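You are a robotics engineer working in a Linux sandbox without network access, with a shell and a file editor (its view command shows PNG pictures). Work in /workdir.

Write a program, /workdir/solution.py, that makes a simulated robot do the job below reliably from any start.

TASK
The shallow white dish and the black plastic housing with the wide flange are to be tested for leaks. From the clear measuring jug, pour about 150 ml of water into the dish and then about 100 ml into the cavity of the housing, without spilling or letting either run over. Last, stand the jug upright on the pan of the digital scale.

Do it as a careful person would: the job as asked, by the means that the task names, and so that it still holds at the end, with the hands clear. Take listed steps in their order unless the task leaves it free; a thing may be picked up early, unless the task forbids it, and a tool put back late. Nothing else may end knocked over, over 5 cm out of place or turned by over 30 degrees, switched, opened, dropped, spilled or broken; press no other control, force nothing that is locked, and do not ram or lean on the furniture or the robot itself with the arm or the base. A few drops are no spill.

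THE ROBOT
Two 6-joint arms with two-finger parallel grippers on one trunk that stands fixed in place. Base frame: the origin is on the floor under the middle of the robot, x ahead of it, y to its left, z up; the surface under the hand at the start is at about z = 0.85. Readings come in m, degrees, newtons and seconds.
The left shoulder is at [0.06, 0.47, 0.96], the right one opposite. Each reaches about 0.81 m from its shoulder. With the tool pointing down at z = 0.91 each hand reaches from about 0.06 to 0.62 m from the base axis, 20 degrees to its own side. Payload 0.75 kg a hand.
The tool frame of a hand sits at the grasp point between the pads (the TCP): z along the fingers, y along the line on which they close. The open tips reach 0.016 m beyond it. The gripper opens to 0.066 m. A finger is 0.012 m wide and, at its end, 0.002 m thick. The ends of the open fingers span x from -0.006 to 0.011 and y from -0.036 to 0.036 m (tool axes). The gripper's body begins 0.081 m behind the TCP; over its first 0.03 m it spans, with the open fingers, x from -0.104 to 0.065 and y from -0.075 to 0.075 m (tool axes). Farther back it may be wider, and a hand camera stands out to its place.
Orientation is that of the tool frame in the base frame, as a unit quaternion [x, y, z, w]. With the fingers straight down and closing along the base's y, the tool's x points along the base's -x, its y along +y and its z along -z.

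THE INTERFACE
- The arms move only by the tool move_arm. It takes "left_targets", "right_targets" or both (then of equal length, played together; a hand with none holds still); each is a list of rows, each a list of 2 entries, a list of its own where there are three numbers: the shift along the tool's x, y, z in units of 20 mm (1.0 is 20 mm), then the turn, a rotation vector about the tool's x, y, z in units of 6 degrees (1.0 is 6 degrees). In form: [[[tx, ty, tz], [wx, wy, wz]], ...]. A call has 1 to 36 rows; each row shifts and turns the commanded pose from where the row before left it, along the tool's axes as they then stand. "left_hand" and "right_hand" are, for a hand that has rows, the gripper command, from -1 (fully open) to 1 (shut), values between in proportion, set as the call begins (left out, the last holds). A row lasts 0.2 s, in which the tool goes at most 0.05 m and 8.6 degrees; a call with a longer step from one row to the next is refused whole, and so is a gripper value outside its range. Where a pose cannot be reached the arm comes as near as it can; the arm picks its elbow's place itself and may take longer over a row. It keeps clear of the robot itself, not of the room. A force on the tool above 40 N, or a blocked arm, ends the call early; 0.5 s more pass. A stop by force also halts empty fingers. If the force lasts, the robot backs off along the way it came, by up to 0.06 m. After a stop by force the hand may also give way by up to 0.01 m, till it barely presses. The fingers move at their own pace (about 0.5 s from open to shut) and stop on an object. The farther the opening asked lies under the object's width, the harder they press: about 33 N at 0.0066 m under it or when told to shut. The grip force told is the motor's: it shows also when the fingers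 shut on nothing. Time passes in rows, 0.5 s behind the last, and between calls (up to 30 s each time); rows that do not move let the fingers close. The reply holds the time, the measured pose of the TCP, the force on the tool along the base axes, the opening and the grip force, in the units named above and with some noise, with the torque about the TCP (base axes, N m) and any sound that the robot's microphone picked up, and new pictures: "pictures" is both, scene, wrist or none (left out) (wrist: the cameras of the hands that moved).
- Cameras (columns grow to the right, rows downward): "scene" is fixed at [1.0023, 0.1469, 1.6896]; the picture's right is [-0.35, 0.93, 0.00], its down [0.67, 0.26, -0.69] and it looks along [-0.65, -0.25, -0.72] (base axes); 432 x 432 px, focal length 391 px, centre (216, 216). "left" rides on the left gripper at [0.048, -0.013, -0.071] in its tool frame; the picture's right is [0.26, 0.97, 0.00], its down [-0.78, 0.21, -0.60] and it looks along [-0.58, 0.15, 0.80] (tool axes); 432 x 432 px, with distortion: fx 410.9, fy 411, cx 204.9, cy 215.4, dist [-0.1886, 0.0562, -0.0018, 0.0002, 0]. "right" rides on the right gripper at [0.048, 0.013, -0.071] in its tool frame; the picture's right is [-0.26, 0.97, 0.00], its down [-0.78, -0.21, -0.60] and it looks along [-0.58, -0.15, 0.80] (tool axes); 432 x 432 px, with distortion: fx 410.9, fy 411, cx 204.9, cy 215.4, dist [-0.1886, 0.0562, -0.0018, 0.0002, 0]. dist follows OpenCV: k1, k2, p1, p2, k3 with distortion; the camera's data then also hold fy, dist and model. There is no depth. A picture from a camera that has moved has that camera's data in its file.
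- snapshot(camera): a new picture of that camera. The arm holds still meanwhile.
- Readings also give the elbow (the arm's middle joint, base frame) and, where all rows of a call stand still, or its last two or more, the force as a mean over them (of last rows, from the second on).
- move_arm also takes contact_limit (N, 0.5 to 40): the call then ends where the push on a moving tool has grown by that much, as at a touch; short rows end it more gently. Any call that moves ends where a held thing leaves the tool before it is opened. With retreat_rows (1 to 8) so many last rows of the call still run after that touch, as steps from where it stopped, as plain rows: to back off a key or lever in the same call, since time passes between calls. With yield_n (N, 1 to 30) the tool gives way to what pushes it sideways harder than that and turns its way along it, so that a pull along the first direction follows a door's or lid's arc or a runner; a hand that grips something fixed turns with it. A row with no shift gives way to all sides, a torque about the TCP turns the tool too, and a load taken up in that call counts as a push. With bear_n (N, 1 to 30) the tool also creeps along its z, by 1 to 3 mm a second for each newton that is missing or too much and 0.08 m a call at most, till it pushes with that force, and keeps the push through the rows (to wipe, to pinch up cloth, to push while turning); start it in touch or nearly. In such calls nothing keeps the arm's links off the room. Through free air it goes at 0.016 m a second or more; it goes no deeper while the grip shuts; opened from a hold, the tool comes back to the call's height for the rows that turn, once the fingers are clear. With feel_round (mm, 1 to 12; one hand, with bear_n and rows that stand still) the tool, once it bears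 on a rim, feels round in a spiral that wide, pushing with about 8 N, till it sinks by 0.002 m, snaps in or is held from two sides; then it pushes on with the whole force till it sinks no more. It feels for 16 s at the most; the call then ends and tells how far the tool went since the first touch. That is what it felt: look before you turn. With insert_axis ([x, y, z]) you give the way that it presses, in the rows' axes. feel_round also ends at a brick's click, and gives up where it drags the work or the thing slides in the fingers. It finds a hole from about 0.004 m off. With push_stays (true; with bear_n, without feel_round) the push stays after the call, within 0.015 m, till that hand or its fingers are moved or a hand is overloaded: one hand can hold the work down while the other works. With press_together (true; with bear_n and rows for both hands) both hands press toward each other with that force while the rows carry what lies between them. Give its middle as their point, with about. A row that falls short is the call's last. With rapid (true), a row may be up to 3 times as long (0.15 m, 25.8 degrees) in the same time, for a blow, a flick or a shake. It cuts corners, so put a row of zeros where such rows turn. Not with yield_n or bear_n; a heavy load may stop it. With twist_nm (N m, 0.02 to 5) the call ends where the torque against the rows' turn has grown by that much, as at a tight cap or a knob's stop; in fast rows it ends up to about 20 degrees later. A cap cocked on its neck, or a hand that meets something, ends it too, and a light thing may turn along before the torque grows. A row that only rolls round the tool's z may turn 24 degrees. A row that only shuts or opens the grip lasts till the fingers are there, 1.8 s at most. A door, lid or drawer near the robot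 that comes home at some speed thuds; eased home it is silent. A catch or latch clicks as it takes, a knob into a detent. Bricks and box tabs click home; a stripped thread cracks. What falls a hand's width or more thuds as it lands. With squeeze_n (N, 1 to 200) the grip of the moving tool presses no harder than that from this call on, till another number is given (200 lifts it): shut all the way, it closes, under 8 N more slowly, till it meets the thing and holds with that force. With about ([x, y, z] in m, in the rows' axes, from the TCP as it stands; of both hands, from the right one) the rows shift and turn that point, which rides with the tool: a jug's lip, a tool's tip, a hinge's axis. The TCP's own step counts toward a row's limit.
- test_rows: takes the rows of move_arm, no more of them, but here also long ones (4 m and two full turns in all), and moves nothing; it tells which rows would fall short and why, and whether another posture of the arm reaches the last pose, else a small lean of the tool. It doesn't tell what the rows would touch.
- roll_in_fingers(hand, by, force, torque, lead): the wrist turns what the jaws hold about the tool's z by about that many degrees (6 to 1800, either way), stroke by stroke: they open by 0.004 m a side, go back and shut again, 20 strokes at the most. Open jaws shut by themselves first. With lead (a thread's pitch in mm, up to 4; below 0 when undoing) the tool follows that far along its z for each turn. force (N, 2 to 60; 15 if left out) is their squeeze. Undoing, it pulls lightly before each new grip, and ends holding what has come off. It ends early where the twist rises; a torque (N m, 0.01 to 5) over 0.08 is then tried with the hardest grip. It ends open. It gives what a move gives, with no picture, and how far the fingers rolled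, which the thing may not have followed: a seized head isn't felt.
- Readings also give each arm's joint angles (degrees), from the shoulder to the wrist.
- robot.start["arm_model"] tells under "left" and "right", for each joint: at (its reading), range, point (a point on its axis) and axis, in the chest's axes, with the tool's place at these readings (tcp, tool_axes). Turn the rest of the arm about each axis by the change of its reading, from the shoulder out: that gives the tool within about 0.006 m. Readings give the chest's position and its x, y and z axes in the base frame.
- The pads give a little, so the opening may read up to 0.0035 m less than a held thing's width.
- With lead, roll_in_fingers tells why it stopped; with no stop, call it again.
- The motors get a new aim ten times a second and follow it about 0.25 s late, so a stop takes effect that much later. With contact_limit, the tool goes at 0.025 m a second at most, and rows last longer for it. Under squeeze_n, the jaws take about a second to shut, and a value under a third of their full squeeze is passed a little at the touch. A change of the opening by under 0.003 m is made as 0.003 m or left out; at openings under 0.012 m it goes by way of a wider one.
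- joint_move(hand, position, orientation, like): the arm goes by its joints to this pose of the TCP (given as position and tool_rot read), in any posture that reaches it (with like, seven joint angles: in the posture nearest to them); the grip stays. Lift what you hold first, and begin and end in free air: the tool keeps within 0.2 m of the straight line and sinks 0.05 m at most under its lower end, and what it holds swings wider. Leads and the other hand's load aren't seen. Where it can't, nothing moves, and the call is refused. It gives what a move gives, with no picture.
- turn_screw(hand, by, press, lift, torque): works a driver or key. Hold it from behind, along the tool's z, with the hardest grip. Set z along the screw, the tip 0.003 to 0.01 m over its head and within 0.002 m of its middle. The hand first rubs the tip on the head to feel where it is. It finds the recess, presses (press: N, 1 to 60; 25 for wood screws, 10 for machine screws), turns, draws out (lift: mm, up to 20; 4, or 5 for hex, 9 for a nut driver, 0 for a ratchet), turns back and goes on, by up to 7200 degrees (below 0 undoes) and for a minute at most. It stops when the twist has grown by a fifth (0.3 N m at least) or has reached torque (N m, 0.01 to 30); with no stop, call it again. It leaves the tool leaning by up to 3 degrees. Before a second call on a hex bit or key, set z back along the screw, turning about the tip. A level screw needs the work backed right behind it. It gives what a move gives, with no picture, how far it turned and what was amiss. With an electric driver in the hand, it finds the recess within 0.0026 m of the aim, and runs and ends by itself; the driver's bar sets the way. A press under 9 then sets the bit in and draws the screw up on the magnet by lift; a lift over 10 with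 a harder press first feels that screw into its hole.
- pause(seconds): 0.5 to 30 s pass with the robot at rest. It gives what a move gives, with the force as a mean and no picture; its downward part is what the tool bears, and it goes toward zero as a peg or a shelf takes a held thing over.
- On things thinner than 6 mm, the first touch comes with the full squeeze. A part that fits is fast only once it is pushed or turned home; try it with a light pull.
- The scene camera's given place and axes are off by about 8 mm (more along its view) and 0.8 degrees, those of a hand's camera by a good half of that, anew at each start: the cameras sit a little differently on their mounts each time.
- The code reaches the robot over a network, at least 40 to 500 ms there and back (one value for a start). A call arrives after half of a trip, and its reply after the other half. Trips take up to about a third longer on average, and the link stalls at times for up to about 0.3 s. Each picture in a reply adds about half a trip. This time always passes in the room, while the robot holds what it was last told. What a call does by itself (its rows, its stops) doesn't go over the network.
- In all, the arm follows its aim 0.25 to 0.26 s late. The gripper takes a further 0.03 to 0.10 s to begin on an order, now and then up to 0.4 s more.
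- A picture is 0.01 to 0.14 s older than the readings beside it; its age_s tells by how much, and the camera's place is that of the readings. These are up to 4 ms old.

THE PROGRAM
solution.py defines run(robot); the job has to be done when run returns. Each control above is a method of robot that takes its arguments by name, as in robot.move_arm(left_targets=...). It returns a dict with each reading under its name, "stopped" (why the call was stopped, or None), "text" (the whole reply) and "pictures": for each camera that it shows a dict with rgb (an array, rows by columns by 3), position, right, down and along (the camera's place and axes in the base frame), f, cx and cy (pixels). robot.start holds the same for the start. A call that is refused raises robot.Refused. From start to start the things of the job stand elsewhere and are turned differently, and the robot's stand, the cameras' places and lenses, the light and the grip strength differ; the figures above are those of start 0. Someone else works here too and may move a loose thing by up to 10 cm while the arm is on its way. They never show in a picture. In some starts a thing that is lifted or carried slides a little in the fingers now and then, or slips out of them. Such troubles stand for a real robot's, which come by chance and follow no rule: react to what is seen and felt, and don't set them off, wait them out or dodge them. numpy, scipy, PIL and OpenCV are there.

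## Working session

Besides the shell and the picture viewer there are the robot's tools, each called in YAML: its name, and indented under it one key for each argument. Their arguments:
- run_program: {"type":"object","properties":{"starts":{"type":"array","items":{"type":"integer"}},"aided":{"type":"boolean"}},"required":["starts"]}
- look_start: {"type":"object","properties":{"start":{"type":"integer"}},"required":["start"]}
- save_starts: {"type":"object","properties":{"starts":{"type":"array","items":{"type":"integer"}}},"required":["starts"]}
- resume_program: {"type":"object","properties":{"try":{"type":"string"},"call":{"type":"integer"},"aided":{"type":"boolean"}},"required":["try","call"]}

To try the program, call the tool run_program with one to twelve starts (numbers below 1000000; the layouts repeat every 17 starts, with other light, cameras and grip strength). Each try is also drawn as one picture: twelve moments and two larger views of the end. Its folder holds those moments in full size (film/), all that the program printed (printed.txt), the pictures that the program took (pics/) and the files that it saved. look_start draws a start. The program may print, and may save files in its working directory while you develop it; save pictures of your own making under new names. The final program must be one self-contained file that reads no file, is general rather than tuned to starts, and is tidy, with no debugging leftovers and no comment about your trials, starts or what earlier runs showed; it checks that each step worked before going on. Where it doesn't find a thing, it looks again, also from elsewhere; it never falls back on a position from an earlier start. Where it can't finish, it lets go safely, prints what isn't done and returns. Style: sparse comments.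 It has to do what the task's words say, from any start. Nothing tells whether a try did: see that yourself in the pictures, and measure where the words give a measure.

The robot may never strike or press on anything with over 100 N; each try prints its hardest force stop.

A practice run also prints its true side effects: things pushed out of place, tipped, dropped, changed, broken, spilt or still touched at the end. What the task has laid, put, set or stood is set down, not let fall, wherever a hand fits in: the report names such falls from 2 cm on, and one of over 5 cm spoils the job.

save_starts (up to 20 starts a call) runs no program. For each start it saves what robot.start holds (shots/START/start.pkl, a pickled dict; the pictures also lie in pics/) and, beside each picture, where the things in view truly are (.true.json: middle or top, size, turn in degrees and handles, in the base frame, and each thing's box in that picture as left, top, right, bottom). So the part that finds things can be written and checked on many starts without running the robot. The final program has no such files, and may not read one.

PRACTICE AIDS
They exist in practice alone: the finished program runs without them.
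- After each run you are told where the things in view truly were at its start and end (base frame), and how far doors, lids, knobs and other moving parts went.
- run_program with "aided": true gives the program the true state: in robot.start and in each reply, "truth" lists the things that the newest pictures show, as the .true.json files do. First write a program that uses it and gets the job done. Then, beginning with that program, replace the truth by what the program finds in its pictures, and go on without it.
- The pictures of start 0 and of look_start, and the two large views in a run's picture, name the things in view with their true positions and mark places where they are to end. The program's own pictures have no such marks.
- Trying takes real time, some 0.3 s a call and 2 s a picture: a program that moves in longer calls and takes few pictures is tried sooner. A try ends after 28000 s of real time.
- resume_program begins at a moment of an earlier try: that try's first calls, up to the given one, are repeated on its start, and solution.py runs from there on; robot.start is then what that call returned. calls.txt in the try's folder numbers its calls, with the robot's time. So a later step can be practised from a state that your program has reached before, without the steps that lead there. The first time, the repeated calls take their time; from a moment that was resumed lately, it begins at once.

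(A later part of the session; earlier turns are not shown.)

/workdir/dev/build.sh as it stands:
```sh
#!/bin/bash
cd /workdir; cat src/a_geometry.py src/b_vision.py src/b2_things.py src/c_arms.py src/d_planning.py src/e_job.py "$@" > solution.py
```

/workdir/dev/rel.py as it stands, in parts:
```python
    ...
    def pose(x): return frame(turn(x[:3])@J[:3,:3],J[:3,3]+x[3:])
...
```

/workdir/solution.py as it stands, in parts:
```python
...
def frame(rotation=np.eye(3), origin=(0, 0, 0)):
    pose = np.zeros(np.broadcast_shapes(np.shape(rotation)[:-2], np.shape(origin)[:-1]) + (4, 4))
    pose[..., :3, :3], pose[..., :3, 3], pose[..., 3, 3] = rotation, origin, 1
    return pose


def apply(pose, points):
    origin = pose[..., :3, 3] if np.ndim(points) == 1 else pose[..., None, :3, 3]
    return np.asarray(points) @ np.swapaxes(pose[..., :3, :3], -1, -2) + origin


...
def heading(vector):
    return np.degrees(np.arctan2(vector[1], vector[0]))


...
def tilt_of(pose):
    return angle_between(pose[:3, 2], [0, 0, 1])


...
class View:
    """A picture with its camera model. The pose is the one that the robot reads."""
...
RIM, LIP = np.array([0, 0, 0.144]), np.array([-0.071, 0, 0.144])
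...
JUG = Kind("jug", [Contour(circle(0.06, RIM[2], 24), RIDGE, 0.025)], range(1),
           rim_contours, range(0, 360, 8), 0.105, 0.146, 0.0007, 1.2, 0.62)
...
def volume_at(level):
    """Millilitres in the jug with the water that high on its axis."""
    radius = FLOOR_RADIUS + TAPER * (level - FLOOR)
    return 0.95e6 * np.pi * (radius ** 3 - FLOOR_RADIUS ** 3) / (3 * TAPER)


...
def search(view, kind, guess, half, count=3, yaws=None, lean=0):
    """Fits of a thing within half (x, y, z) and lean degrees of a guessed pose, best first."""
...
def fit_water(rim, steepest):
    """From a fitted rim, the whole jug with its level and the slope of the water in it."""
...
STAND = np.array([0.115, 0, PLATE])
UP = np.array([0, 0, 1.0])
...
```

View /workdir/runs/036_start206/film.png

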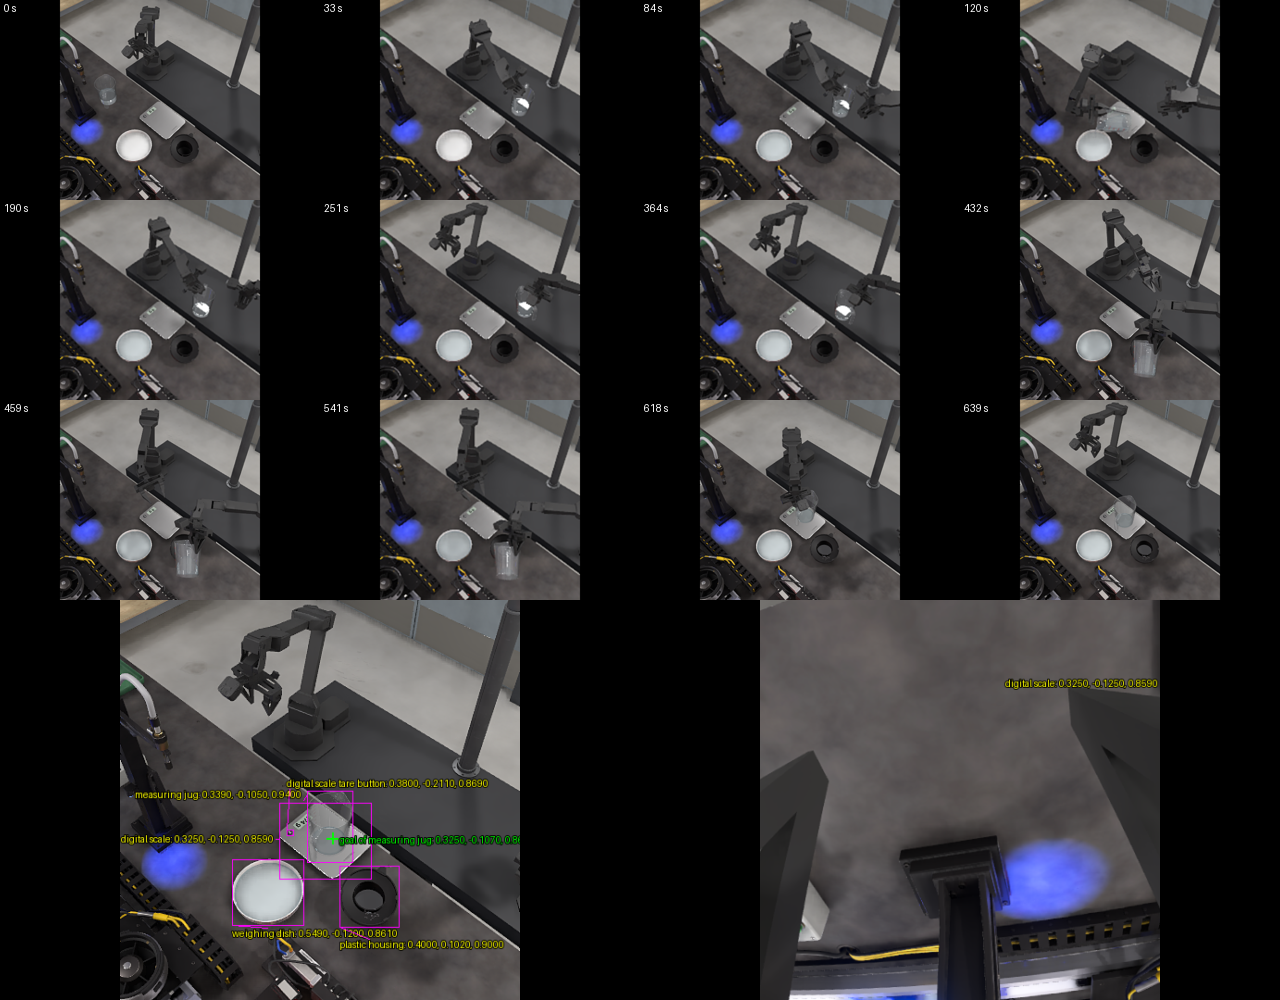

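View /tmp/lcd.png

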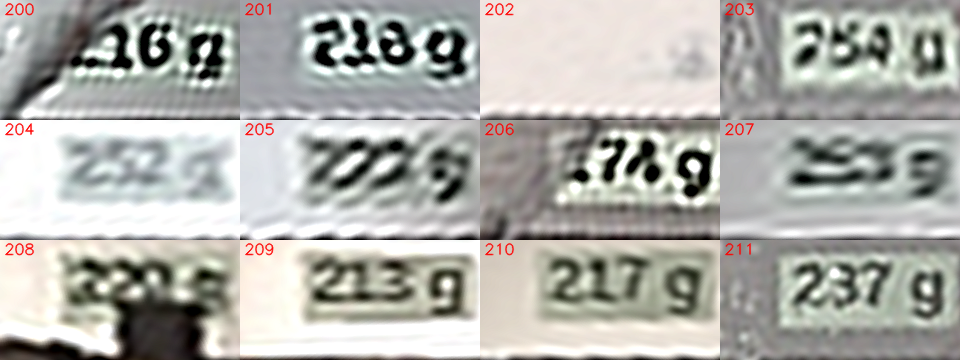

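View /tmp/pud.png

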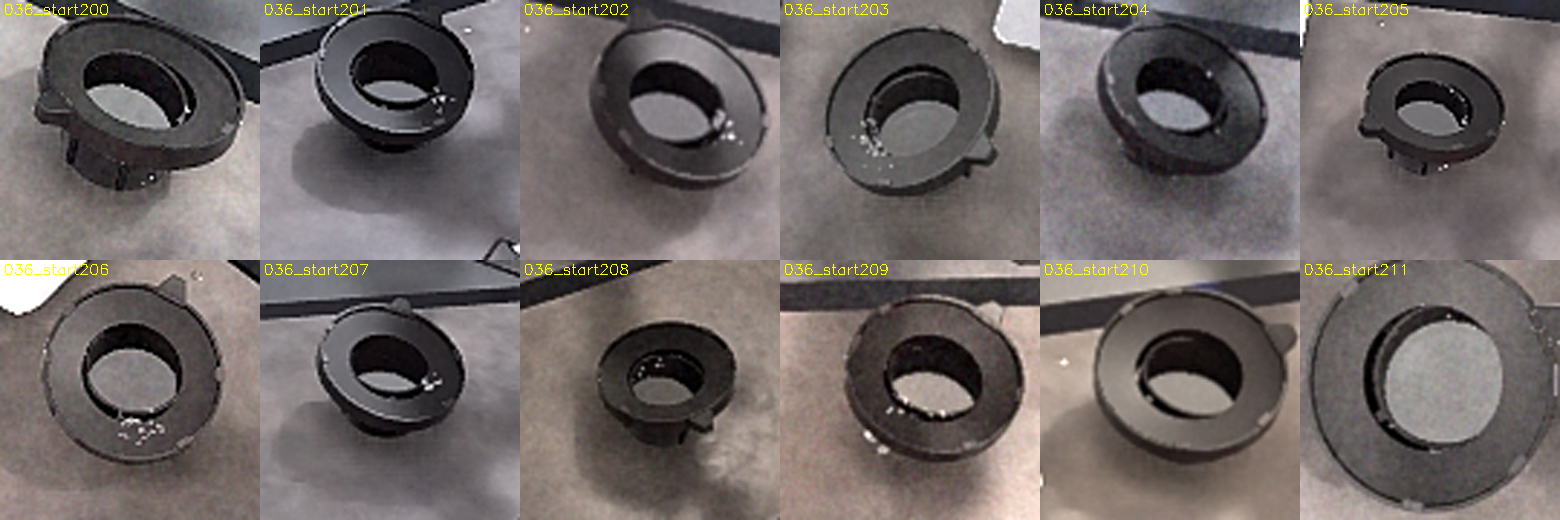

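```bash
cd /workdir && cat dev/log.py; ls runs/036_start206 runs/036_start206/pics | head -100; cat runs/036_start206/pics/015*.json | head -40
```

```text
# ---- dev logging
import pickle
np.set_printoptions(precision=1, suppress=True, linewidth=220)
DBG=open('dbg.txt','w'); EV=[]; ST=dict(n=0,t=0,truth=None,job=None,pic=None)
def dbg(*a): print('%3d %5.1f'%(ST['n'],ST['t']),*a,file=DBG,flush=True)
def tr(name):
    T=ST['truth']
    if not T: return None
    if isinstance(T,dict): T=T['things']
    T=[x for x in T if x['name']==name]; return T[0] if T else None
def true_jug(J=None,tcp=None,g=None):
    t=tr('measuring jug')
    if t is None: return None
    from scipy.optimize import least_squares
    c=np.array(t['centre']); h=np.array(t['handles'][0])
    def pose(x): return frame(turn(x[:3])@J[:3,:3],J[:3,3]+x[3:])
    def res(x):
        P=pose(x); return np.r_[(apply(P,[0.015,0,0.072])-c)/0.0004,(apply(P,[0.095,0,0.080])-h)/0.0004,(tilt_of(P)-t['tilt'])/0.4,x[:3]/0.1,(apply(P,g)-tcp)/0.012]
    return pose(least_squares(res,np.zeros(6)).x),t['tilt']
class Proxy:
    def __init__(s,r): s.r=r; s.start=r.start; s.Refused=r.Refused; ST['truth']=r.start.get('truth')
    def __getattr__(s,k):
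        def f(**kw):
            r=getattr(s.r,k)(**kw); ST['n']+=1; ST['t']=r.get('time_s',ST['t']); ST['truth']=r.get('truth',ST['truth']); j=ST['job']
            EV.append(dict(n=ST['n'],call=k,t=ST['t'],truth=ST['truth'],hold=j.hold,grip=j.grip,read={x:r[x] for x in r if x.startswith(('left','right'))},aim={h:a.aim.copy() for h,a in j.arms.items()}))
            if r.get('stopped'): dbg('STOPPED',r['stopped'][:100])
            snd=[l for l in r.get('text','').splitlines() if 'sound' in l.lower() or 'heard' in l.lower()]
            if snd: dbg('SOUND',snd)
            return r
        return f
_search=search
def search(view,kind,guess,half,count=3,yaws=None,lean=0):
    F=_search(view,kind,guess,half,count,yaws,lean); f=F[0]
    EV.append(dict(n=ST['n'],call='search',cam=view.camera,kind=kind.name,guess=guess,half=half,count=count,yaws=yaws,lean=lean,pose=f.pose,q=f.quality))
    if not (kind is not JUG and f.quality>0.7): dbg('   search',view.camera,kind.name,'q',[round(float(x.quality),2) for x in F[:2]],'off',(apply(f.pose,[0,0,kind.top])-apply(guess,[0,0,kind.top]))*1000,'rot',np.degrees(turn_of(guess[:3,:3].T@f.pose[:3,:3])))
    return F
_fit_water=fit_water
def fit_water(rim,sd):
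    f=_fit_water(rim,sd); dbg('   water V %.1f'%volume_at(f.shape[0]),'slope',np.degrees(f.shape[1:3]),'sup',np.round(f.support*100)); return f
_fh=finger_height
def finger_height(fits,grip):
    h=_fh(fits,grip); dbg('finger %.1f'%(1000*h)); return h
def status(j):
    if not j.hold: return ''
    J=j.jug(); T=true_jug(J,j.holder.pose[:3,3],j.grip[:3,3]); s='read tilt %.1f w %.4f'%(angle_between(J[:3,2],UP),j.holder.width)
    if T: s+=' | true tilt %d rot %s liperr %s footerr %s'%(T[1],np.degrees(turn_of(J[:3,:3].T@T[0][:3,:3])),(apply(T[0],LIP)-apply(J,LIP))*1000,(T[0][:3,3]-J[:3,3])*1000)
    return s
def hook(name,fmt):
    f=getattr(Job,name)
    def g(self,*a,**k):
        try: r=f(self,*a,**k)
        except Failure as e: dbg(name,'FAILED',str(e)[:90]); raise
        dbg(name,fmt(self,a,r)); return r
    setattr(Job,name,g)
def err_place(j,kind,pose):
    t=tr({'dish':'weighing dish','housing':'plastic housing','scale':'digital scale','jug':'measuring jug'}[kind.name])
    if t is None: return ''
    return (pose[:2,3]-(np.array(t['centre'])+rot_z(t['yaw'])@{'jug':[-0.015,0,0],'housing':[0.010,-0.002,0]}.get(kind.name,[0,0,0]))[:2])*1000
hook('survey',lambda j,a,r:[(k.name,err_place(j,k,p)) for k,p in j.places.items()])
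hook('find',lambda j,a,r:(a[0].name,err_place(j,a[0],j.places[a[0]])))
hook('sight_jug',lambda j,a,r:(r,err_place(j,JUG,j.places[JUG]),'z %.1f'%(1000*j.places[JUG][2,3])))
hook('scene_drift',lambda j,a,r:None if r is None else r*1000)
hook('pick',lambda j,a,r:'%s %s %s'%(a[0],status(j),' '.join('%s %s'%(k.name,err_place(j,k,p)) for k,p in j.places.items())))
hook('measure',lambda j,a,r:'V=%.1f %s grip %s %s'%(j.volume,status(j),1000*(j.grip[:3,3]-grip_of(j.hold)[:3,3]),np.degrees(turn_of(grip_of(j.hold)[:3,:3]@j.grip[:3,:3].T))))
hook('check_places',lambda j,a,r:'%s %s'%(err_place(j,a[0],j.places[a[0]]),status(j)))
def true_lip(j):
    J=j.jug(); T=true_jug(J,j.holder.pose[:3,3],j.grip[:3,3]); h=err_place(j,HOUSING,j.places[HOUSING])
    return (apply(T[0],LIP)-apply(J,LIP))*1000+np.r_[h,0] if T and len(h) else ''
hook('lip_error',lambda j,a,r:'%s true %s'%(1000*r,true_lip(j)))
_chart=lip_chart
def lip_chart(views,jugs,hand):
    C=_chart(views,jugs,hand); EV.append(dict(n=ST['n'],call='chart',cam=views[0].camera,jugs=jugs,hand=hand)); return C
hook('housing_skew',lambda j,a,r:'%s %s'%(a[0][0].camera,None if r is None else np.degrees(turn_of(r[:3,:3]))))
def _sl(j,a,r):
    EV.append(dict(n=ST['n'],call='sight',expected=a[1],true=true_lip(j),jug=j.jug(),known=j.places[HOUSING]))
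    s=' '.join('az %.0f el %.0f s %.2f'%(heading(ray),-np.degrees(np.arcsin(ray[2])),sc.max()) for ray,sc in r)
    if len(r)==2: k=np.argmax(r[0][1]+r[1][1]); s+=' | joint %.2f %.2f cos %.2f'%(r[0][1][k],r[1][1][k],r[0][0]@r[1][0])
    return s
hook('sight_lip',_sl)
_pour=Job.pour
def pour(j,*a):
    dbg('plan course %d off %s merit %.2f onset %.1f goal %.1f lag %.1f'%(a[1].course,1000*(a[1].mouth-j.places[a[0].kind][:3,3])[:2],a[1].merit,tilt_for(j.volume),tilt_for(a[2]),a[3])); return _pour(j,*a)
Job.pour=pour
hook('lookout',lambda j,a,r:'%s'%(r and r.plain.sum()))
_sw=Lookout.sees_water
def sw(L,v):
    level,plain=L.level,L.plain; r=_sw(L,v); rise=L.level-cv2.dilate(level,disc(1))-np.median(L.level-level); j=ST['job']
    dbg('   watch' if not r else ' WATER','%.2f'%tilt_of(j.jug()),np.sum(plain&(rise>L.step)),plain.sum(),'%.3f'%(np.sort(rise[plain])[-5] if plain.sum()>5 else 0),status(j)[:60] if r else ''); return r
Lookout.sees_water=sw
hook('lower',lambda j,a,r:'foot %.1f %s'%(1000*(j.jug()[2,3]-a[0][2,3]),status(j)))
hook('release',lambda j,a,r:err_place(j,JUG,j.places[JUG]))
hook('on_pan',lambda j,a,r:r)
_follow=Arm.follow
def follow(self,poses,**k):
    poses=list(poses); z0=self.pose[2,3]; dz=poses[-1][2,3]-self.aim[2,3]; _follow(self,poses,**k); j=ST['job']
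    if j.hold and j.hold[0]==self.side:
        if len(poses)==12 and np.allclose(poses[-1],poses[0]):
            T=true_jug(j.jug(),self.pose[:3,3],j.grip[:3,3]); v=''
            if T:
                K=min((DISH,HOUSING),key=lambda K:norm(j.places[K][:2,3]-apply(T[0],LIP)[:2])); d=np.r_[-err_place(j,K,T[0]@frame(origin=LIP)),0] if len(err_place(j,K,T[0])) else np.zeros(3)
                v='mouth ahead/left %s lipz %.0f'%((d@rot_z(heading(T[0][:3,2])))[:2],1000*(apply(T[0],LIP)[2]-TABLE))
            dbg('  TOP',status(j),v,'q',joints(self.side,self.pose))
        elif -0.0095<dz<-0.0065 and len(poses)<5: dbg('   down %.1f of %.1f foot %.1f'%(1000*(z0-self.pose[2,3]),-1000*dz,1000*j.jug()[2,3]),(tr('measuring jug') or {}).get('foot_top_z',''))
Arm.follow=follow
_cg=Job.check_grip
def cg(self):
    if HOLDPICS: self.robot.snapshot(camera=self.holder.side); EV.append(dict(n=ST['n'],call='holdpic',hold=self.hold,grip=self.grip,pose=self.holder.pose,truth=ST['truth'],by=__import__('sys')._getframe(1).f_code.co_name))
    _cg(self)
Job.check_grip=cg; HOLDPICS=False
_init=Job.__init__
def init(self,robot): _init(self,robot); ST['job']=self
Job.__init__=init
_run=run
def run(robot):
    try: _run(Proxy(robot))
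    finally: pickle.dump(EV,open('log.pkl','wb'))
runs/036_start206:
calls.txt
film
film.png
pics
printed.txt
solution.py

runs/036_start206/pics:
000_left.json
000_left.png
000_right.json
000_right.png
000_scene.json
000_scene.png
003_right.json
003_right.png
005_right.json
005_right.png
007_scene.json
007_scene.png
009_scene.json
009_scene.png
020_left.json
020_left.png
022_left.json
022_left.png
025_left.json
025_left.png
028_scene.json
028_scene.png
031_scene.json
031_scene.png
041_left.json
041_left.png
044_left.json
044_left.png
047_left.json
047_left.png
050_scene.json
050_scene.png
066_left.json
066_left.png
069_left.json
069_left.png
071_left.json
071_left.png
074_scene.json
074_scene.png
085_left.json
085_left.png
088_left.json
088_left.png
090_left.json
090_left.png
106_left.json
106_left.png
107_scene.json
107_scene.png
110_scene.json
110_scene.png
118_right.json
118_right.png
120_right.json
120_right.png
122_right.json
122_right.png
125_scene.json
125_scene.png
129_scene.json
129_scene.png
133_right.json
133_right.png
135_right.json
135_right.png
138_right.json
138_right.png
140_scene.json
140_scene.png
144_scene.json
144_scene.png
148_right.json
148_right.png
150_right.json
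150_right.png
153_right.json
153_right.png
166_left.json
166_left.png
167_scene.json
167_scene.png
170_scene.json
170_scene.png
178_right.json
178_right.png
181_right.json
181_right.png
183_right.json
183_right.png
185_scene.jsoncat: 'runs/036_start206/pics/015*.json': No such file or directory
```

```bash
cd /workdir && sh dev/build.sh dev/log.py
```

```text
(no output)
```

run_program:
  starts: [206,209]
  aided: true

```text
start 206: the program ran to its end; ended at 863 s after 405 calls; force stops 0; side effects: none; picture: runs/037_start206/film.png
truly, at the start (base frame, m): measuring jug middle [0.443, -0.46, 0.922], turned 47.0 degrees; weighing dish middle [0.549, -0.12, 0.861], turned -96.0 degrees; plastic housing middle [0.4, 0.102, 0.9], turned 15.0 degrees; digital scale pan top [0.325, -0.107, 0.868], turned 0.0 degrees; digital scale tare button middle [0.38, -0.211, 0.869], slid to -0.0 (shut 0.0, open 0.002); round part middle [0.349, 0.691, 0.884], turned -150.0 degrees; digital scale middle [0.325, -0.125, 0.859], turned 0.0 degrees; round part middle [0.516, 0.691, 0.884], turned -160.0 degrees; infeed tray middle [0.43, 0.773, 0.862], turned -90.0 degrees
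truly, at the end (base frame, m): measuring jug middle [0.339, -0.104, 0.94], turned 15.0 degrees; weighing dish middle [0.549, -0.12, 0.861], turned -96.0 degrees; plastic housing middle [0.4, 0.102, 0.9], turned 15.0 degrees; digital scale pan top [0.325, -0.107, 0.868], turned 0.0 degrees; digital scale tare button middle [0.38, -0.211, 0.869], slid to -0.0 (shut 0.0, open 0.002); digital scale middle [0.325, -0.125, 0.859], turned 0.0 degrees
truly, parts that move: digital scale tare button slides from 0 (shut) to 2 (open) mm: -0 at the start, -0 to -0 on the way, -0 at the end; left stake button slides from 0 (shut) to 4 (open) mm: -0 at the start, -0 to -0 on the way, -0 at the end; gauge button slides from 0 (shut) to 4 (open) mm: -0 at the start, -0 to -0 on the way, -0 at the end; last chain link turns from -4 (shut) to 46 (open) degrees: -0 at the start, -0 to -0 on the way, -0 at the end; twelfth chain link turns from -4 (shut) to 46 (open) degrees: -0 at the start, -0 to -0 on the way, -0 at the end; eleventh chain link turns from -4 (shut) to 46 (open) degrees: -0 at the start, -0 to -0 on the way, -0 at the end; tenth chain link turns from -4 (shut) to 46 (open) degrees: 0 at the start, 0 to 0 on the way, 0 at the end; first chain link turns from -4 (shut) to 46 (open) degrees: 1.5 at the start, 1.5 to 1.5 on the way, 1.5 at the end
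dish: 161 ml
housing: 104 ml
Done.

start 209: the program ran to its end; ended at 338 s after 176 calls; force stops 0; side effects: none; picture: runs/037_start209/film.png
truly, at the start (base frame, m): measuring jug middle [0.364, -0.319, 0.922], turned -81.0 degrees; weighing dish middle [0.57, -0.125, 0.861], turned -18.0 degrees; plastic housing middle [0.37, 0.298, 0.9], turned -46.0 degrees; digital scale pan top [0.325, -0.029, 0.868], turned 0.0 degrees; digital scale middle [0.325, -0.047, 0.859], turned 0.0 degrees; digital scale tare button middle [0.38, -0.133, 0.869], slid to -0.0 (shut 0.0, open 0.002)
truly, at the end (base frame, m): measuring jug middle [0.324, -0.027, 0.94], turned 104.0 degrees; weighing dish middle [0.57, -0.125, 0.861], turned -18.0 degrees; plastic housing middle [0.37, 0.298, 0.9], turned -46.0 degrees; digital scale pan top [0.325, -0.029, 0.868], turned 0.0 degrees; digital scale tare button middle [0.38, -0.133, 0.869], slid to -0.0 (shut 0.0, open 0.002)
truly, parts that move: digital scale tare button slides from 0 (shut) to 2 (open) mm: -0 at the start, -0 to -0 on the way, -0 at the end; last chain link turns from -4 (shut) to 46 (open) degrees: -0 at the start, -0 to -0 on the way, -0 at the end; twelfth chain link turns from -4 (shut) to 46 (open) degrees: -0 at the start, -0 to -0 on the way, -0 at the end; eleventh chain link turns from -4 (shut) to 46 (open) degrees: -0 at the start, -0 to -0 on the way, -0 at the end; tenth chain link turns from -4 (shut) to 46 (open) degrees: 0 at the start, 0 to 0 on the way, 0 at the end; ninth chain link turns from -4 (shut) to 46 (open) degrees: 0 at the start, 0 to 0 on the way, 0 at the end; first chain link turns from -4 (shut) to 46 (open) degrees: 1.5 at the start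, 1.5 to 1.5 on the way, 1.5 at the end; eighth chain link turns from -4 (shut) to 46 (open) degrees: 0 at the start, 0 to 0 on the way, 0 at the end
dish: 161 ml
housing: 97 ml
Done.
```

```bash
cd /workdir; cp /tmp/final_036.py solution.py; grep -v "search\|   down\|   watch" runs/037_start206/dbg.txt | cut -c1-230 | head -150
```

```text
  0   0.0 survey [('jug', array([16.2,  7. ])), ('scale', array([9.2, 2.5])), ('dish', array([10.6,  5.7])), ('housing', array([5.9, 1.8]))]
  2   5.7    water V 311.0 slope [-0.  0.] sup [78.  0. 76.  0.]
  4   9.6    water V 313.0 slope [-0.  0.] sup [84.  0. 52.  0.]
  4   9.6    water V 313.0 slope [-0.  0.] sup [84.  0. 52.  0.]
  4   9.6    water V 277.4 slope [-0. -0.] sup [59.  0. 72.  0.]
  4   9.6 sight_jug (False, array([16.2,  7. ]), 'z 850.0')
  6  16.2    water V 310.4 slope [-0.  0.] sup [100.  89. 100. 100.]
  6  16.2 find ('jug', array([ 0.3, -5.5]))
  6  16.2 pick ('right', 57, 35)  jug [ 0.3 -5.5] scale  dish [10.6  5.7] housing [5.9 1.8]
  8  24.9    water V 281.1 slope [ 0. -0.] sup [79.  0. 86.  0.]
  8  24.9 sight_jug (True, array([ 5.8, -5.8]), 'z 850.7')
  9  24.9 scene_drift [10.8 13.7  0. ]
 11  31.4 scene_drift [10.9 13.6  0. ]
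 14  40.3 pick ('right', -57, 35) read tilt 2.7 w 0.0069 | true tilt 4 rot [ 1.2 -0.4 16.5] liperr [ 16.3 -20.9  -1.1] footerr [-1.8 -6.1  0.7] scale [ -1.7 -11.1] dish [-0.3 -7.9] housing [ -5.  -11.7]
 18  53.0    water V 306.0 slope [-7.1  1.7] sup [ 80.  92.  90. 100.]
 20  57.4    water V 304.5 slope [-8.4  1.3] sup [82. 93. 65. 92.]
 22  62.6    water V 305.9 slope [-7.9  1.2] sup [ 68.  89.  86. 100.]
 22  62.6 finger -8.0
 22  62.6 measure V=305.9 read tilt 7.9 w 0.0053 | true tilt 7 rot [-0.9  1.2  2.6] liperr [-0.7 -1.  -1.1] footerr [-2.6  1.2 -3. ] grip [-6.5 -4.6 -8. ] [  0.  -14.3   7.9]
 22  62.6 plan course 110 off [0. 0.] merit 0.74 onset 59.3 goal 67.5 lag -5.0
 24  70.9 check_places [-0.3 -7.9] read tilt 49.2 w 0.0046 | true tilt 45 rot [-5.1  4.9 -0.8] liperr [9.3 6.9 6.8] footerr [-5.8  6.2 -5.5]
 29  78.9 lookout 481
 70 119.6   TOP read tilt 62.5 w 0.0044 | true tilt 58 rot [ 8.   5.6 -0.8] liperr [-8.1  4.2  8.9] footerr [10.2 13.  -5.1] mouth ahead/left [ 28.8 -14.3] lipz 133 q [ 46.5  36.6  68.9 -76.1  94.2  95.2]
 75 133.1    water V 304.2 slope [ 5.6 -2.5] sup [ 72. 100.  54. 100.]
 75 133.1    water V 304.2 slope [ 5.6 -2.5] sup [ 72. 100.  54. 100.]
 77 138.3    water V 304.2 slope [ 6.6 -2.3] sup [ 75. 100.  52. 100.]
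 77 138.3    water V 304.2 slope [ 6.6 -2.3] sup [ 75. 100.  52. 100.]
 79 144.2    water V 235.2 slope [  7.5 -10.6] sup [46. 23. 66. 75.]
 79 144.2    water V 301.6 slope [ 5.5 -3.5] sup [ 62. 100.  66.  96.]
 79 144.2 measure V=304.2 read tilt 6.6 w 0.0038 | true tilt 8 rot [-0.6  1.6  1.8] liperr [-0.5 -0.7 -2. ] footerr [-3.   2.8 -3.5] grip [-3.5 -6.5 -1.8] [  3.7 -13.    3.4]
 79 144.2 plan course 110 off [0. 0.] merit 0.64 onset 59.3 goal 67.7 lag -0.8
 81 152.8 check_places [-0.3 -7.9] read tilt 47.2 w 0.0036 | true tilt 45 rot [-3.3  2.6  0.3] liperr [3.  1.2 4.3] footerr [-5.6  0.6 -2.3]
 86 161.6 lookout None
 88 173.9   TOP read tilt 67.7 w 0.0034 | true tilt 64 rot [ 5.1  4.3 -1.5] liperr [-4.8  3.1  9.3] footerr [ 5.9  6.9 -2.2] mouth ahead/left [ 35.4 -10.5] lipz 113 q [ 47.5  40.6  66.5 -80.   98.7  87.5]
 93 187.5    water V 218.8 slope [ 3.5 -1.5] sup [ 69. 100.  52. 100.]
 93 187.5    water V 218.8 slope [ 3.5 -1.5] sup [ 69. 100.  52. 100.]
 95 192.6    water V 217.8 slope [ 4.4 -1.3] sup [ 77.  96.  55. 100.]
 95 192.6    water V 217.8 slope [ 4.4 -1.3] sup [ 77.  96.  55. 100.]
 97 198.6    water V 215.6 slope [ 2.1 -2.5] sup [ 66. 100.  55.  96.]
 97 198.6    water V 215.5 slope [ 2.  -2.5] sup [ 66. 100.  54.  96.]
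 97 198.6 measure V=217.8 read tilt 3.3 w 0.0029 | true tilt 5 rot [-0.9  2.   1.9] liperr [ 0.4 -1.3 -2.3] footerr [-3.4  2.1 -4.3] grip [-4.7 -5.3  3.9] [  5.8 -11.8   0.1]
105 218.0 lower foot 13.4 read tilt 1.9 w 0.0027 | true tilt 4 rot [ 2.2 -1.4  1. ] liperr [ -1.9  -1.2 -13.4] footerr [  5.1   1.7 -11.3]
107 222.4 release [-4.9 -0.6]
109 224.8    water V 225.7 slope [-0. -0.] sup [79.  0. 93.  0.]
109 224.8 sight_jug (True, array([-4.4, -2.9]), 'z 833.8')
110 224.8 scene_drift [19.1  1.3  0. ]
113 232.0 scene_drift [19.1  1.2  0. ]
117 242.6 pick ('right', -35, 12) read tilt 3.1 w 0.0029 | true tilt 3 rot [-0.5  1.2  1.7] liperr [ 5.1 -2.6  3.7] footerr [ 3.3 -0.1  2.1] scale [-9.9  1.3] dish [-8.4  4.5] housing [-13.2   0.6]
121 251.4    water V 218.3 slope [-1.9 -1.2] sup [ 73. 100.  57. 100.]
123 255.8    water V 217.5 slope [-0.5  0.4] sup [ 70.  93.  54. 100.]
125 260.9    water V 218.5 slope [-1.3 -0.9] sup [ 42.  96.  62. 100.]
125 260.9 finger -3.5
125 260.9 measure V=218.3 read tilt 1.4 w 0.0029 | true tilt 1 rot [-0.5  2.5  2. ] liperr [ 3.5 -4.   4.9] footerr [1.4 2.  1.8] grip [-0.1 -0.1 -3.5] [ 0.7 -0.9  0.1]
125 260.9 plan course 130 off [-28.2 -20.8] merit 0.66 onset 63.7 goal 67.8 lag -5.0
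127 269.1 check_places [-8.4  4.5] read tilt 50.5 w 0.0029 | true tilt 49 rot [-0.6  1.6  2. ] liperr [0.  1.2 7.4] footerr [-0.2  2.5  3. ]
133 285.4   TOP read tilt 62.8 w 0.0029 | true tilt 62 rot [1.7 1.3 2.2] liperr [-3.4  1.1  8.2] footerr [1.9 5.9 4.7] mouth ahead/left [ 12.5 -42.5] lipz 126 q [ 43.9  27.3  74.5 -68.1  76.9  50.3]
137 296.5    water V 218.7 slope [-2.2  1.9] sup [83. 96. 76. 96.]
137 296.5    water V 252.1 slope [-16.1 -14.7] sup [33. 29. 65. 31.]
139 301.7    water V 218.7 slope [-0.2  4.2] sup [ 79. 100.  83. 100.]
139 301.7    water V 256.9 slope [19.2  2.6] sup [33. 20. 31. 32.]
141 307.7    water V 217.5 slope [-2.3  0.9] sup [ 71. 100.  79.  96.]
141 307.7    water V 67.1 slope [3.8 1. ] sup [ 19.  30.  76. 100.]
141 307.7 measure V=218.7 read tilt 3.4 w 0.0027 | true tilt 2 rot [0.8 2.  2.6] liperr [ 0.9 -4.1  2.4] footerr [ 3.   2.5 -0.4] grip [4.1 3.1 8.8] [-2.3 -2.  -1.5]
149 326.7 lower foot 11.7 read tilt 1.7 w 0.0027 | true tilt 3 rot [-0.8  1.9  2.6] liperr [ 3.4 -3.4  4.2] footerr [1.9 1.2 2.1]
151 331.2 release [-2.8 -1.9]
153 333.3    water V 225.8 slope [-0.  0.] sup [79.  0. 97. 33.]
153 333.3 sight_jug (True, array([-4.3, -2.4]), 'z 834.1')
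154 333.3 scene_drift [18.8 -0.   0. ]
157 340.6 scene_drift [18.7 -0.   0. ]
161 351.4 pick ('right', -35, 12) read tilt 3.7 w 0.0029 | true tilt 3 rot [-0.1  1.   1.7] liperr [ 2.7 -1.8  4.3] footerr [2.8 1.1 2.9] scale [-9.6  2.5] dish [-8.1  5.7] housing [-12.8   1.8]
165 359.5    water V 218.9 slope [-2.7 -0.1] sup [ 75. 100.  90.  96.]
165 359.5    water V 218.9 slope [-2.7 -0.1] sup [ 75. 100.  90.  96.]
167 364.6    water V 217.2 slope [-0.5  2.4] sup [ 73.  96.  76. 100.]
167 364.6    water V 217.2 slope [-0.5  2.4] sup [ 73.  96.  76. 100.]
169 370.5    water V 215.7 slope [-2.8  1.1] sup [ 56. 100.  86.  96.]
169 370.5    water V 215.7 slope [-2.8  1.1] sup [ 56. 100.  86.  96.]
169 370.5 measure V=217.2 read tilt 2.2 w 0.0029 | true tilt 0 rot [0.7 2.1 2. ] liperr [ 2.2 -4.4  4.8] footerr [3.1 2.2 2. ] grip [ 0.2 -0.1 -3.6] [-0.1 -0.9  0.3]
169 370.5 plan course 130 off [-28.1 -20.8] merit 0.66 onset 63.7 goal 67.9 lag -0.9
171 379.2 check_places [-8.1  5.7] read tilt 50.6 w 0.0027 | true tilt 50 rot [-5.2  1.3  0.3] liperr [6.  1.4 1.4] footerr [-4.7 -5.9 -1.3]
178 397.7   TOP read tilt 67.3 w 0.0027 | true tilt 66 rot [0.7 1.5 0.7] liperr [ 0.2 -1.3  4.5] footerr [2.5 0.4 0.5] mouth ahead/left [ 17.8 -37.2] lipz 117 q [ 45.4  27.8  76.5 -73.4  77.6  55. ]
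183 410.2    water V 170.9 slope [-1.3  0.2] sup [77. 96. 76. 92.]
183 410.2    water V 170.9 slope [-1.3  0.2] sup [77. 96. 76. 92.]
185 415.4    water V 170.8 slope [-0.9  2. ] sup [ 73. 100.  72. 100.]
185 415.4    water V 113.5 slope [0.2 2.6] sup [ 49.  27.  72. 100.]
187 421.3    water V 168.3 slope [-1.2 -0.4] sup [ 68. 100.  69.  92.]
187 421.3    water V 474.0 slope [-19.9 -14.7] sup [29. 37. 28. 35.]
187 421.3 measure V=170.8 read tilt 1.7 w 0.0027 | true tilt 1 rot [1.6 1.8 2.7] liperr [-0.2 -5.4  1.4] footerr [ 4.1  2.1 -0.9] grip [3.3 2.8 4.5] [-1.8 -1.4 -1.2]
187 421.3 plan course 130 off [-28.1 -20.8] merit 0.66 onset 66.6 goal 68.1 lag 0.8
189 430.3 check_places [-8.1  5.7] read tilt 53.4 w 0.0027 | true tilt 51 rot [-2.9  2.8  1.5] liperr [1.2 3.3 7.7] footerr [-4.2  0.9  0.3]
196 446.6   TOP read tilt 69.0 w 0.0027 | true tilt 66 rot [1.  2.7 2. ] liperr [-5.   2.3  8.9] footerr [-1.   5.1  1.3] mouth ahead/left [ 11.2 -40.1] lipz 101 q [ 46.6  29.1  77.1 -74.2  77.3  53.4]
200 458.1    water V 166.3 slope [2.3 5.5] sup [ 79. 100.  59. 100.]
200 458.1    water V 160.0 slope [ 2. -4.] sup [38. 31. 55. 45.]
202 463.2    water V 166.9 slope [3.5 6.1] sup [ 73. 100.  72. 100.]
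202 463.2    water V 46.3 slope [-9.   9.7] sup [40. 34. 78. 13.]
204 469.1    water V 165.8 slope [1.6 3.6] sup [ 60. 100.  54. 100.]
204 469.1    water V 213.8 slope [-10.8   7.4] sup [25. 15. 38. 29.]
204 469.1 measure V=166.3 read tilt 5.0 w 0.0027 | true tilt 5 rot [1.8 2.1 3.2] liperr [-0.8 -6.2  2.6] footerr [ 3.6  2.7 -0.3] grip [ 4.2  3.1 13.9] [-6.7  1.3 -0.8]
213 489.1 lower foot -0.7 read tilt 1.3 w 0.0027 | true tilt 3 rot [-0.9  2.3  2.8] liperr [ 3.1 -3.   6. ] footerr [1.1 2.7 3.4]
215 493.6 release [-3.  -3.4]
217 495.7    water V 177.2 slope [-0.  0.] sup [ 79.   0. 100. 100.]
217 495.7 sight_jug (True, array([-4.8, -3.1]), 'z 834.4')
218 495.7 scene_drift [18.7  0.6  0. ]
221 502.6 scene_drift [18.7  0.6  0. ]
225 512.9 pick ('right', -35, 12) read tilt 3.1 w 0.0027 | true tilt 2 rot [0.2 1.2 2. ] liperr [ 1.7 -2.9  2.9] footerr [2.7 1.2 1.3] scale [-9.5  1.8] dish [-8.   5.1] housing [-12.8   1.2]
229 521.0    water V 169.9 slope [-2.9 -0.1] sup [ 72. 100.  79. 100.]
229 521.0    water V 169.9 slope [-2.9 -0.1] sup [ 72. 100.  79. 100.]
231 526.0    water V 167.6 slope [-1.3  2. ] sup [ 70.  96.  66. 100.]
231 526.0    water V 167.6 slope [-1.3  2. ] sup [ 70.  96.  66. 100.]
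233 531.7    water V 164.8 slope [-2.9  1.4] sup [ 61. 100.  83.  83.]
233 531.7    water V 164.8 slope [-2.9  1.4] sup [ 61. 100.  83.  83.]
233 531.7 measure V=167.6 read tilt 2.5 w 0.0027 | true tilt 1 rot [-0.2  2.3  2.7] liperr [ 2.2 -4.9  4. ] footerr [1.9 1.5 1. ] grip [ 0.7  0.7 -1.7] [-0.3 -0.9 -0.3]
233 531.7 plan course 130 off [-28.2 -20.8] merit 0.66 onset 66.8 goal 68.2 lag 0.8
235 540.1 check_places [-8.   5.1] read tilt 53.9 w 0.0027 | true tilt 53 rot [-3.   1.2  1.5] liperr [ 2.8 -1.6  1.3] footerr [-2.1 -4.8 -1.8]
242 556.1   TOP read tilt 69.2 w 0.0027 | true tilt 68 rot [0.1 1.5 0.7] liperr [ 1.4 -1.1  4.9] footerr [ 2.4 -0.7  0.7] mouth ahead/left [ 17.4 -37.4] lipz 96 q [ 46.3  29.9  77.2 -74.9  78.2  54.9]
247 569.0    water V 143.5 slope [1.1 4.3] sup [ 72. 100.  69. 100.]
247 569.0    water V 492.6 slope [-15.4  13.7] sup [37. 22. 31. 27.]
249 574.1    water V 148.0 slope [3.4 7. ] sup [ 78. 100.  76. 100.]
249 574.1    water V 238.0 slope [-10.4  -8.8] sup [30. 24. 52. 37.]
251 580.0    water V 144.5 slope [1.5 3.7] sup [ 60. 100.  67.  92.]
251 580.0    water V 646.2 slope [4.6 4.5] sup [28. 24. 37. 42.]
251 580.0 measure V=144.5 read tilt 6.0 w 0.0027 | true tilt 6 rot [1.4 2.3 2.4] liperr [ 0.5 -5.1  3.5] footerr [3.  3.1 0.3] grip [ 3.8  2.8 12.4] [-5.9  1.2 -0.5]
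259 599.2 lower foot 10.3 read tilt 1.9 w 0.0027 | true tilt 2 rot [-0.   0.1  2. ] liperr [ 2.  -2.8 -4.8] footerr [ 3.2 -0.7 -4.9]
261 603.6 release [-3.4  1.2]
264 611.0    water V 153.0 slope [-0.  0.] sup [ 93. 100.  90.  96.]
264 611.0 sight_jug (True, array([-8.4, -2.6]), 'z 835.3')
265 611.0 scene_drift [22.5  0.8  0. ]
268 618.0 scene_drift None
273 628.5 pick ('left', 35, 0) read tilt 0.2 w 0.0032 | true tilt 3 rot [0.6 2.8 2.1] liperr [ 0.7 -1.1  8.5] footerr [-2.1  6.6  5.3] scale [-13.4   1.6] dish [-11.9   4.9] housing [-16.6   1. ]
277 638.4    water V 145.2 slope [-2.  -5.1] sup [ 81.  92.  90. 100.]
279 642.7    water V 147.2 slope [-2.4 -4.5] sup [ 60.  78.  79. 100.]
281 647.9    water V 144.9 slope [-2.3 -2. ] sup [ 70. 100.  62. 100.]
281 647.9 finger -2.0
281 647.9 measure V=145.2 read tilt 4.5 w 0.0032 | true tilt 4 rot [0.2 2.4 1.6] liperr [8.5 7.  4.5] footerr [3.5 2.8 1.6] grip [ 0.7 -1.  -2. ] [ 3.8 -1.7  1.3]
281 647.9 plan course 220 off [0. 0.] merit 0.35 onset 68.3 goal 78.0 lag -5.0
285 661.5 check_places [-16.6   1. ] read tilt 56.0 w 0.0032 | true tilt 51 rot [ 1.4  5.  -0.1] liperr [0.5 1.1 1.7] footerr [ -3.9   2.3 -12.1]
293 672.9 housing_skew scene [0. 0. 0.]
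293 672.9 housing_skew right [ 2.   3.6 -1.1]
293 672.9 sight_lip az -145 el 59 s 0.76 az 83 el 33 s 0.76 | joint 0.65 0.75 cos 0.17
293 672.9 lip_error [-16.  26. -14.] true [-13.3  -1.1   2.3]
301 686.5 housing_skew scene [0. 0. 0.]
301 686.5 housing_skew right [ 2.1  3.5 -1. ]
301 686.5 sight_lip az -145 el 59 s 0.70 az 82 el 32 s 0.81 | joint 0.69 0.81 cos 0.16
301 686.5 lip_error [-18.  24.  -8.] true [-15.6   0.6   1.9]
306 698.0 lookout 2368
358 744.8  WATER 73.94 252 2079 1.499 read tilt 73.9 w 0.0032 | true tilt 69 rot [-0.6  5.3 -0.4] 
361 758.2   TOP read tilt 83.8 w 0.0029 | true tilt 78 rot [ 2.   5.8 -1. ] liperr [-0.7  5.8 -2.3] footerr [  0.9  11.2 -17.9] mouth ahead/left [ 13.7 -14.3] lipz 151 q [-63.4  25.3  74.5  77.9  94.7 -48.8]
366 776.4    water V 39.6 slope [ 1.1 -3.7] sup [ 85. 100.  97. 100.]
366 776.4    water V 39.5 slope [ 1.1 -3.7] sup [ 85. 100.  97. 100.]
368 781.5    water V 42.0 slope [ 0.  -2.2] sup [ 85. 100.  90.  92.]
368 781.5    water V 42.0 slope [ 0.  -2.2] sup [ 85. 100.  86.  92.]
```

```bash
cd /workdir && grep -v "search\|   down" runs/037_start209/dbg.txt | cut -c1-230 | head -50
```

```text
  0   0.0 survey [('jug', array([23.3,  9.3])), ('scale', array([22.9,  6.4])), ('dish', array([19.5,  7.8])), ('housing', array([19.6,  5. ]))]
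  3   8.4    water V 309.7 slope [-0. -0.] sup [ 75.  93.  38. 100.]
  3   8.4 sight_jug (True, array([10.5, -7. ]), 'z 845.0')
  4   8.4 scene_drift [13.8 16.6  0. ]
  6  15.0 scene_drift [13.8 16.6  0. ]
 10  25.2 pick ('right', -35, 24) read tilt 3.0 w 0.0051 | true tilt 4 rot [-0.2 -1.3  0.6] liperr [-8.7  4.6  4.6] footerr [-8.2  1.6  6.3] scale [  9.1 -10.2] dish [ 5.7 -8.8] housing [  5.8 -11.6]
 13  34.5    water V 305.2 slope [-4.2 -0.8] sup [ 53. 100.  66.  96.]
 15  38.8    water V 313.0 slope [-3.1 -2.1] sup [68. 96. 56. 91.]
 17  43.9    water V 300.4 slope [-5.4 -2.5] sup [72. 96. 55. 92.]
 17  43.9 finger -12.5
 17  43.9 measure V=305.2 read tilt 4.6 w 0.0051 | true tilt 4 rot [ 1.6  2.1 -0.4] liperr [-11.6  -3.3  -5.9] footerr [-11.    2.9  -8.6] grip [ -0.8  -1.3 -12.5] [ 1.8 -3.8  1.6]
 17  43.9 plan course 120 off [-17.3 -10. ] merit 0.62 onset 59.3 goal 67.6 lag -5.0
 19  52.2 check_places [ 5.7 -8.8] read tilt 45.8 w 0.0048 | true tilt 44 rot [-2.3  2.  -1.3] liperr [-3.  -1.6 -4.7] footerr [-10.3  -3.6  -9.8]
 24  60.2 lookout 1035
 26  61.9    watch 52.62 0 1035 0.011 
 28  63.6    watch 53.20 0 992 0.012 
 30  65.4    watch 53.90 0 1013 0.011 
 32  67.1    watch 54.14 0 1011 0.010 
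 34  68.9    watch 54.78 0 1014 0.013 
 36  70.6    watch 55.37 0 1006 0.011 
 38  72.4    watch 55.71 0 1020 0.013 
 40  74.1    watch 56.20 0 998 0.011 
 42  75.8    watch 56.82 0 990 0.011 
 44  77.6    watch 57.24 0 999 0.009 
 46  79.3    watch 57.75 0 998 0.012 
 48  81.0    watch 58.49 0 1005 0.014 
 50  82.8    watch 58.55 0 1002 0.016 
 52  84.5    watch 59.24 0 1014 0.011 
 54  86.3    watch 59.79 0 990 0.013 
 56  88.1    watch 60.06 0 994 0.013 
 58  89.8    watch 60.86 1 995 0.016 
 60  91.6  WATER 61.26 128 1004 0.080 read tilt 61.3 w 0.0048 | true tilt 60 rot [ 5.   1.9 -1.5] 
 63 103.5   TOP read tilt 70.5 w 0.0048 | true tilt 69 rot [ 1.7  1.9 -1.2] liperr [-6.6 -6.4 -6.8] footerr [ -3.8  -5.4 -12. ] mouth ahead/left [ 42.6 -28.3] lipz 79 q [ 42.5  35.8  73.2 -82.1  79.6  62.2]
 68 117.5    water V 149.0 slope [-1.   0.5] sup [ 73. 100.  59. 100.]
 68 117.5    water V 148.9 slope [-1.   0.5] sup [ 72. 100.  59. 100.]
 70 122.1    water V 144.1 slope [-0.3  1.2] sup [ 66. 100.  52.  92.]
 70 122.1    water V 144.2 slope [-0.   1.3] sup [ 66. 100.  48.  96.]
 72 128.1    water V 143.4 slope [-1.6 -1.9] sup [ 69. 100.  64.  92.]
 72 128.1    water V 143.4 slope [-1.6 -1.9] sup [ 69. 100.  64.  92.]
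 72 128.1 measure V=144.2 read tilt 0.5 w 0.0048 | true tilt 1 rot [-0.2  1.6 -0.6] liperr [-10.1  -1.5  -5.3] footerr [-13.2   1.5  -7.3] grip [  0.    0.2 -15.7] [ 2.5 -3.3  1. ]
 82 149.4 lower foot 9.1 read tilt 2.9 w 0.0048 | true tilt 4 rot [0.8 0.7 0.5] liperr [-11.2  -2.9  -6.7] footerr [-10.7   0.3  -7.3]
 84 153.9 release [10.5 -0.6]
 87 161.6    water V 153.0 slope [-0.  0.] sup [ 89. 100. 100. 100.]
 87 161.6 sight_jug (True, array([-3.3, -1.5]), 'z 832.2')
 88 161.6 scene_drift [30.3  5.3  0. ]
 91 168.1 scene_drift [30.1  5.4  0. ]
 95 178.2 pick ('left', 35, 0) read tilt 2.2 w 0.0024 | true tilt 5 rot [ 3.2 -4.9  0.7] liperr [ 3.1 -1.8 -8.5] footerr [18. -3. -2.] scale [-7.3  1. ] dish [-10.7   2.4] housing [-10.6  -0.4]
 98 187.0    water V 142.5 slope [-7.7  7.3] sup [76. 93. 66. 78.]
100 191.3    water V 140.6 slope [-6.6  6.2] sup [69. 81. 69. 92.]
102 196.4    water V 155.1 slope [-5.6  8.3] sup [ 79.  93.  69. 100.]
```

```bash
cd /workdir && cat runs/036_start206/pics/020_left.json | head -c 900; echo; cat > /tmp/lev.py <<'E'
import sys,json,glob,numpy as np
from PIL import Image
sys.path.insert(0,'/workdir')
from solution import *
def load(run,name):
    d=json.load(open(f'{run}/pics/{name}.json')); d['rgb']=np.array(Image.open(f'{run}/pics/{name}.png').convert('RGB')); return View(d,name.split('_')[1])
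run=sys.argv[1]
for name in sys.argv[2:]:
    v=load(run,name)
    guess=frame(origin=STAND+0.045*UP)
    rim=search(v,JUG,guess,(0.04,0.04,0.035),4,None,10)[0]
    f=fit_water(rim,16)
    print(name,'V %.1f'%volume_at(f.shape[0]),np.round(f.support,2),'slope',np.round(np.degrees(f.shape[1:]),1),'pos',np.round(apply(f.pose,RIM)*1000),'yaw %.0f'%heading(f.pose[:3,0]),'tilt %.1f'%tilt_of(f.pose))
E
python /tmp/lev.py runs/036_start206 020_left 022_left 025_left 041_left 044_left 047_left 066_left 069_left 071_left 085_left 088_left 090_left 118_right 120_right 122_right
python - <<'E'
from PIL import Image
n=['020_left','041_left','066_left','085_left','028_scene','031_scene','050_scene','074_scene']
im=Image.new('RGB',(432*4,432*2))
for i,k in enumerate(n): im.paste(Image.open(f'/workdir/runs/036_start206/pics/{k}.png'),(432*(i%4),432*(i//4)))
im.save('/tmp/a.png')
E
```

```text
{"position": [0.1783, 0.2303, 1.1187], "right": [0.9628, -0.047, -0.2661], "down": [0.1827, -0.6124, 0.7692], "along": [-0.199, -0.7891, -0.581], "f": 410.9, "cx": 204.9, "cy": 215.4, "fy": 411.0, "dist": [-0.1886, 0.0562, -0.0018, 0.0002, 0], "model": "radial", "age_s": 0.1}
020_left V 305.0 [0.74 1.   0.83 0.96] slope [-3.3 -2.9] pos [ 117.   -4. 1012.] yaw -159 tilt 3.8
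022_left V 304.4 [0.73 0.89 0.92 1.  ] slope [-0.2 -4.2] pos [ 114.  -14. 1025.] yaw -161 tilt 4.7
025_left V 305.5 [0.82 0.92 0.71 1.  ] slope [-3.6 -1.8] pos [ 123.    0. 1008.] yaw -159 tilt 3.3
041_left V 289.4 [0.71 0.88 0.79 0.79] slope [-0.3 -1.8] pos [ 1.210e+02 -1.000e+00  1.009e+03] yaw -154 tilt 4.3
044_left V 263.7 [0.69 0.88 0.59 1.  ] slope [ 1.  -2.1] pos [ 117.  -16. 1018.] yaw -156 tilt 4.2
047_left V 262.5 [0.8  0.92 0.79 1.  ] slope [-1.6  0.6] pos [125.  -2. 999.] yaw -152 tilt 3.8
066_left V 215.2 [0.76 1.   0.48 1.  ] slope [8.2 0.5] pos [106.  -1. 994.] yaw -148 tilt 12.3
069_left V 217.6 [0.65 0.89 0.62 1.  ] slope [8.5 0.7] pos [ 103.  -13. 1008.] yaw -148 tilt 11.8
071_left V 212.2 [0.78 0.93 0.69 0.96] slope [7.5 2.6] pos [111.   1. 991.] yaw -147 tilt 12.4
085_left V 121.1 [0.6  1.   0.53 0.92] slope [3.3 0.7] pos [ 117.   -7. 1008.] yaw -154 tilt 6.1
088_left V 116.6 [0.64 0.96 0.62 1.  ] slope [ 1.3 -0.5] pos [ 114.  -17. 1021.] yaw -156 tilt 5.7
090_left V 115.4 [0.84 0.96 0.86 1.  ] slope [0.4 2.7] pos [ 123.   -4. 1001.] yaw -153 tilt 5.8
118_right V 116.6 [0.87 0.93 1.   1.  ] slope [-1.8 -6.1] pos [ 121.    8. 1016.] yaw 65 tilt 6.4
120_right V 116.7 [0.83 0.88 0.76 1.  ] slope [-1.  -6.6] pos [ 124.   13. 1017.] yaw 63 tilt 6.3
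122_right V 117.4 [0.81 0.96 0.83 0.96] slope [-2.4 -2.4] pos [ 117.    3. 1006.] yaw 65 tilt 6.8
```

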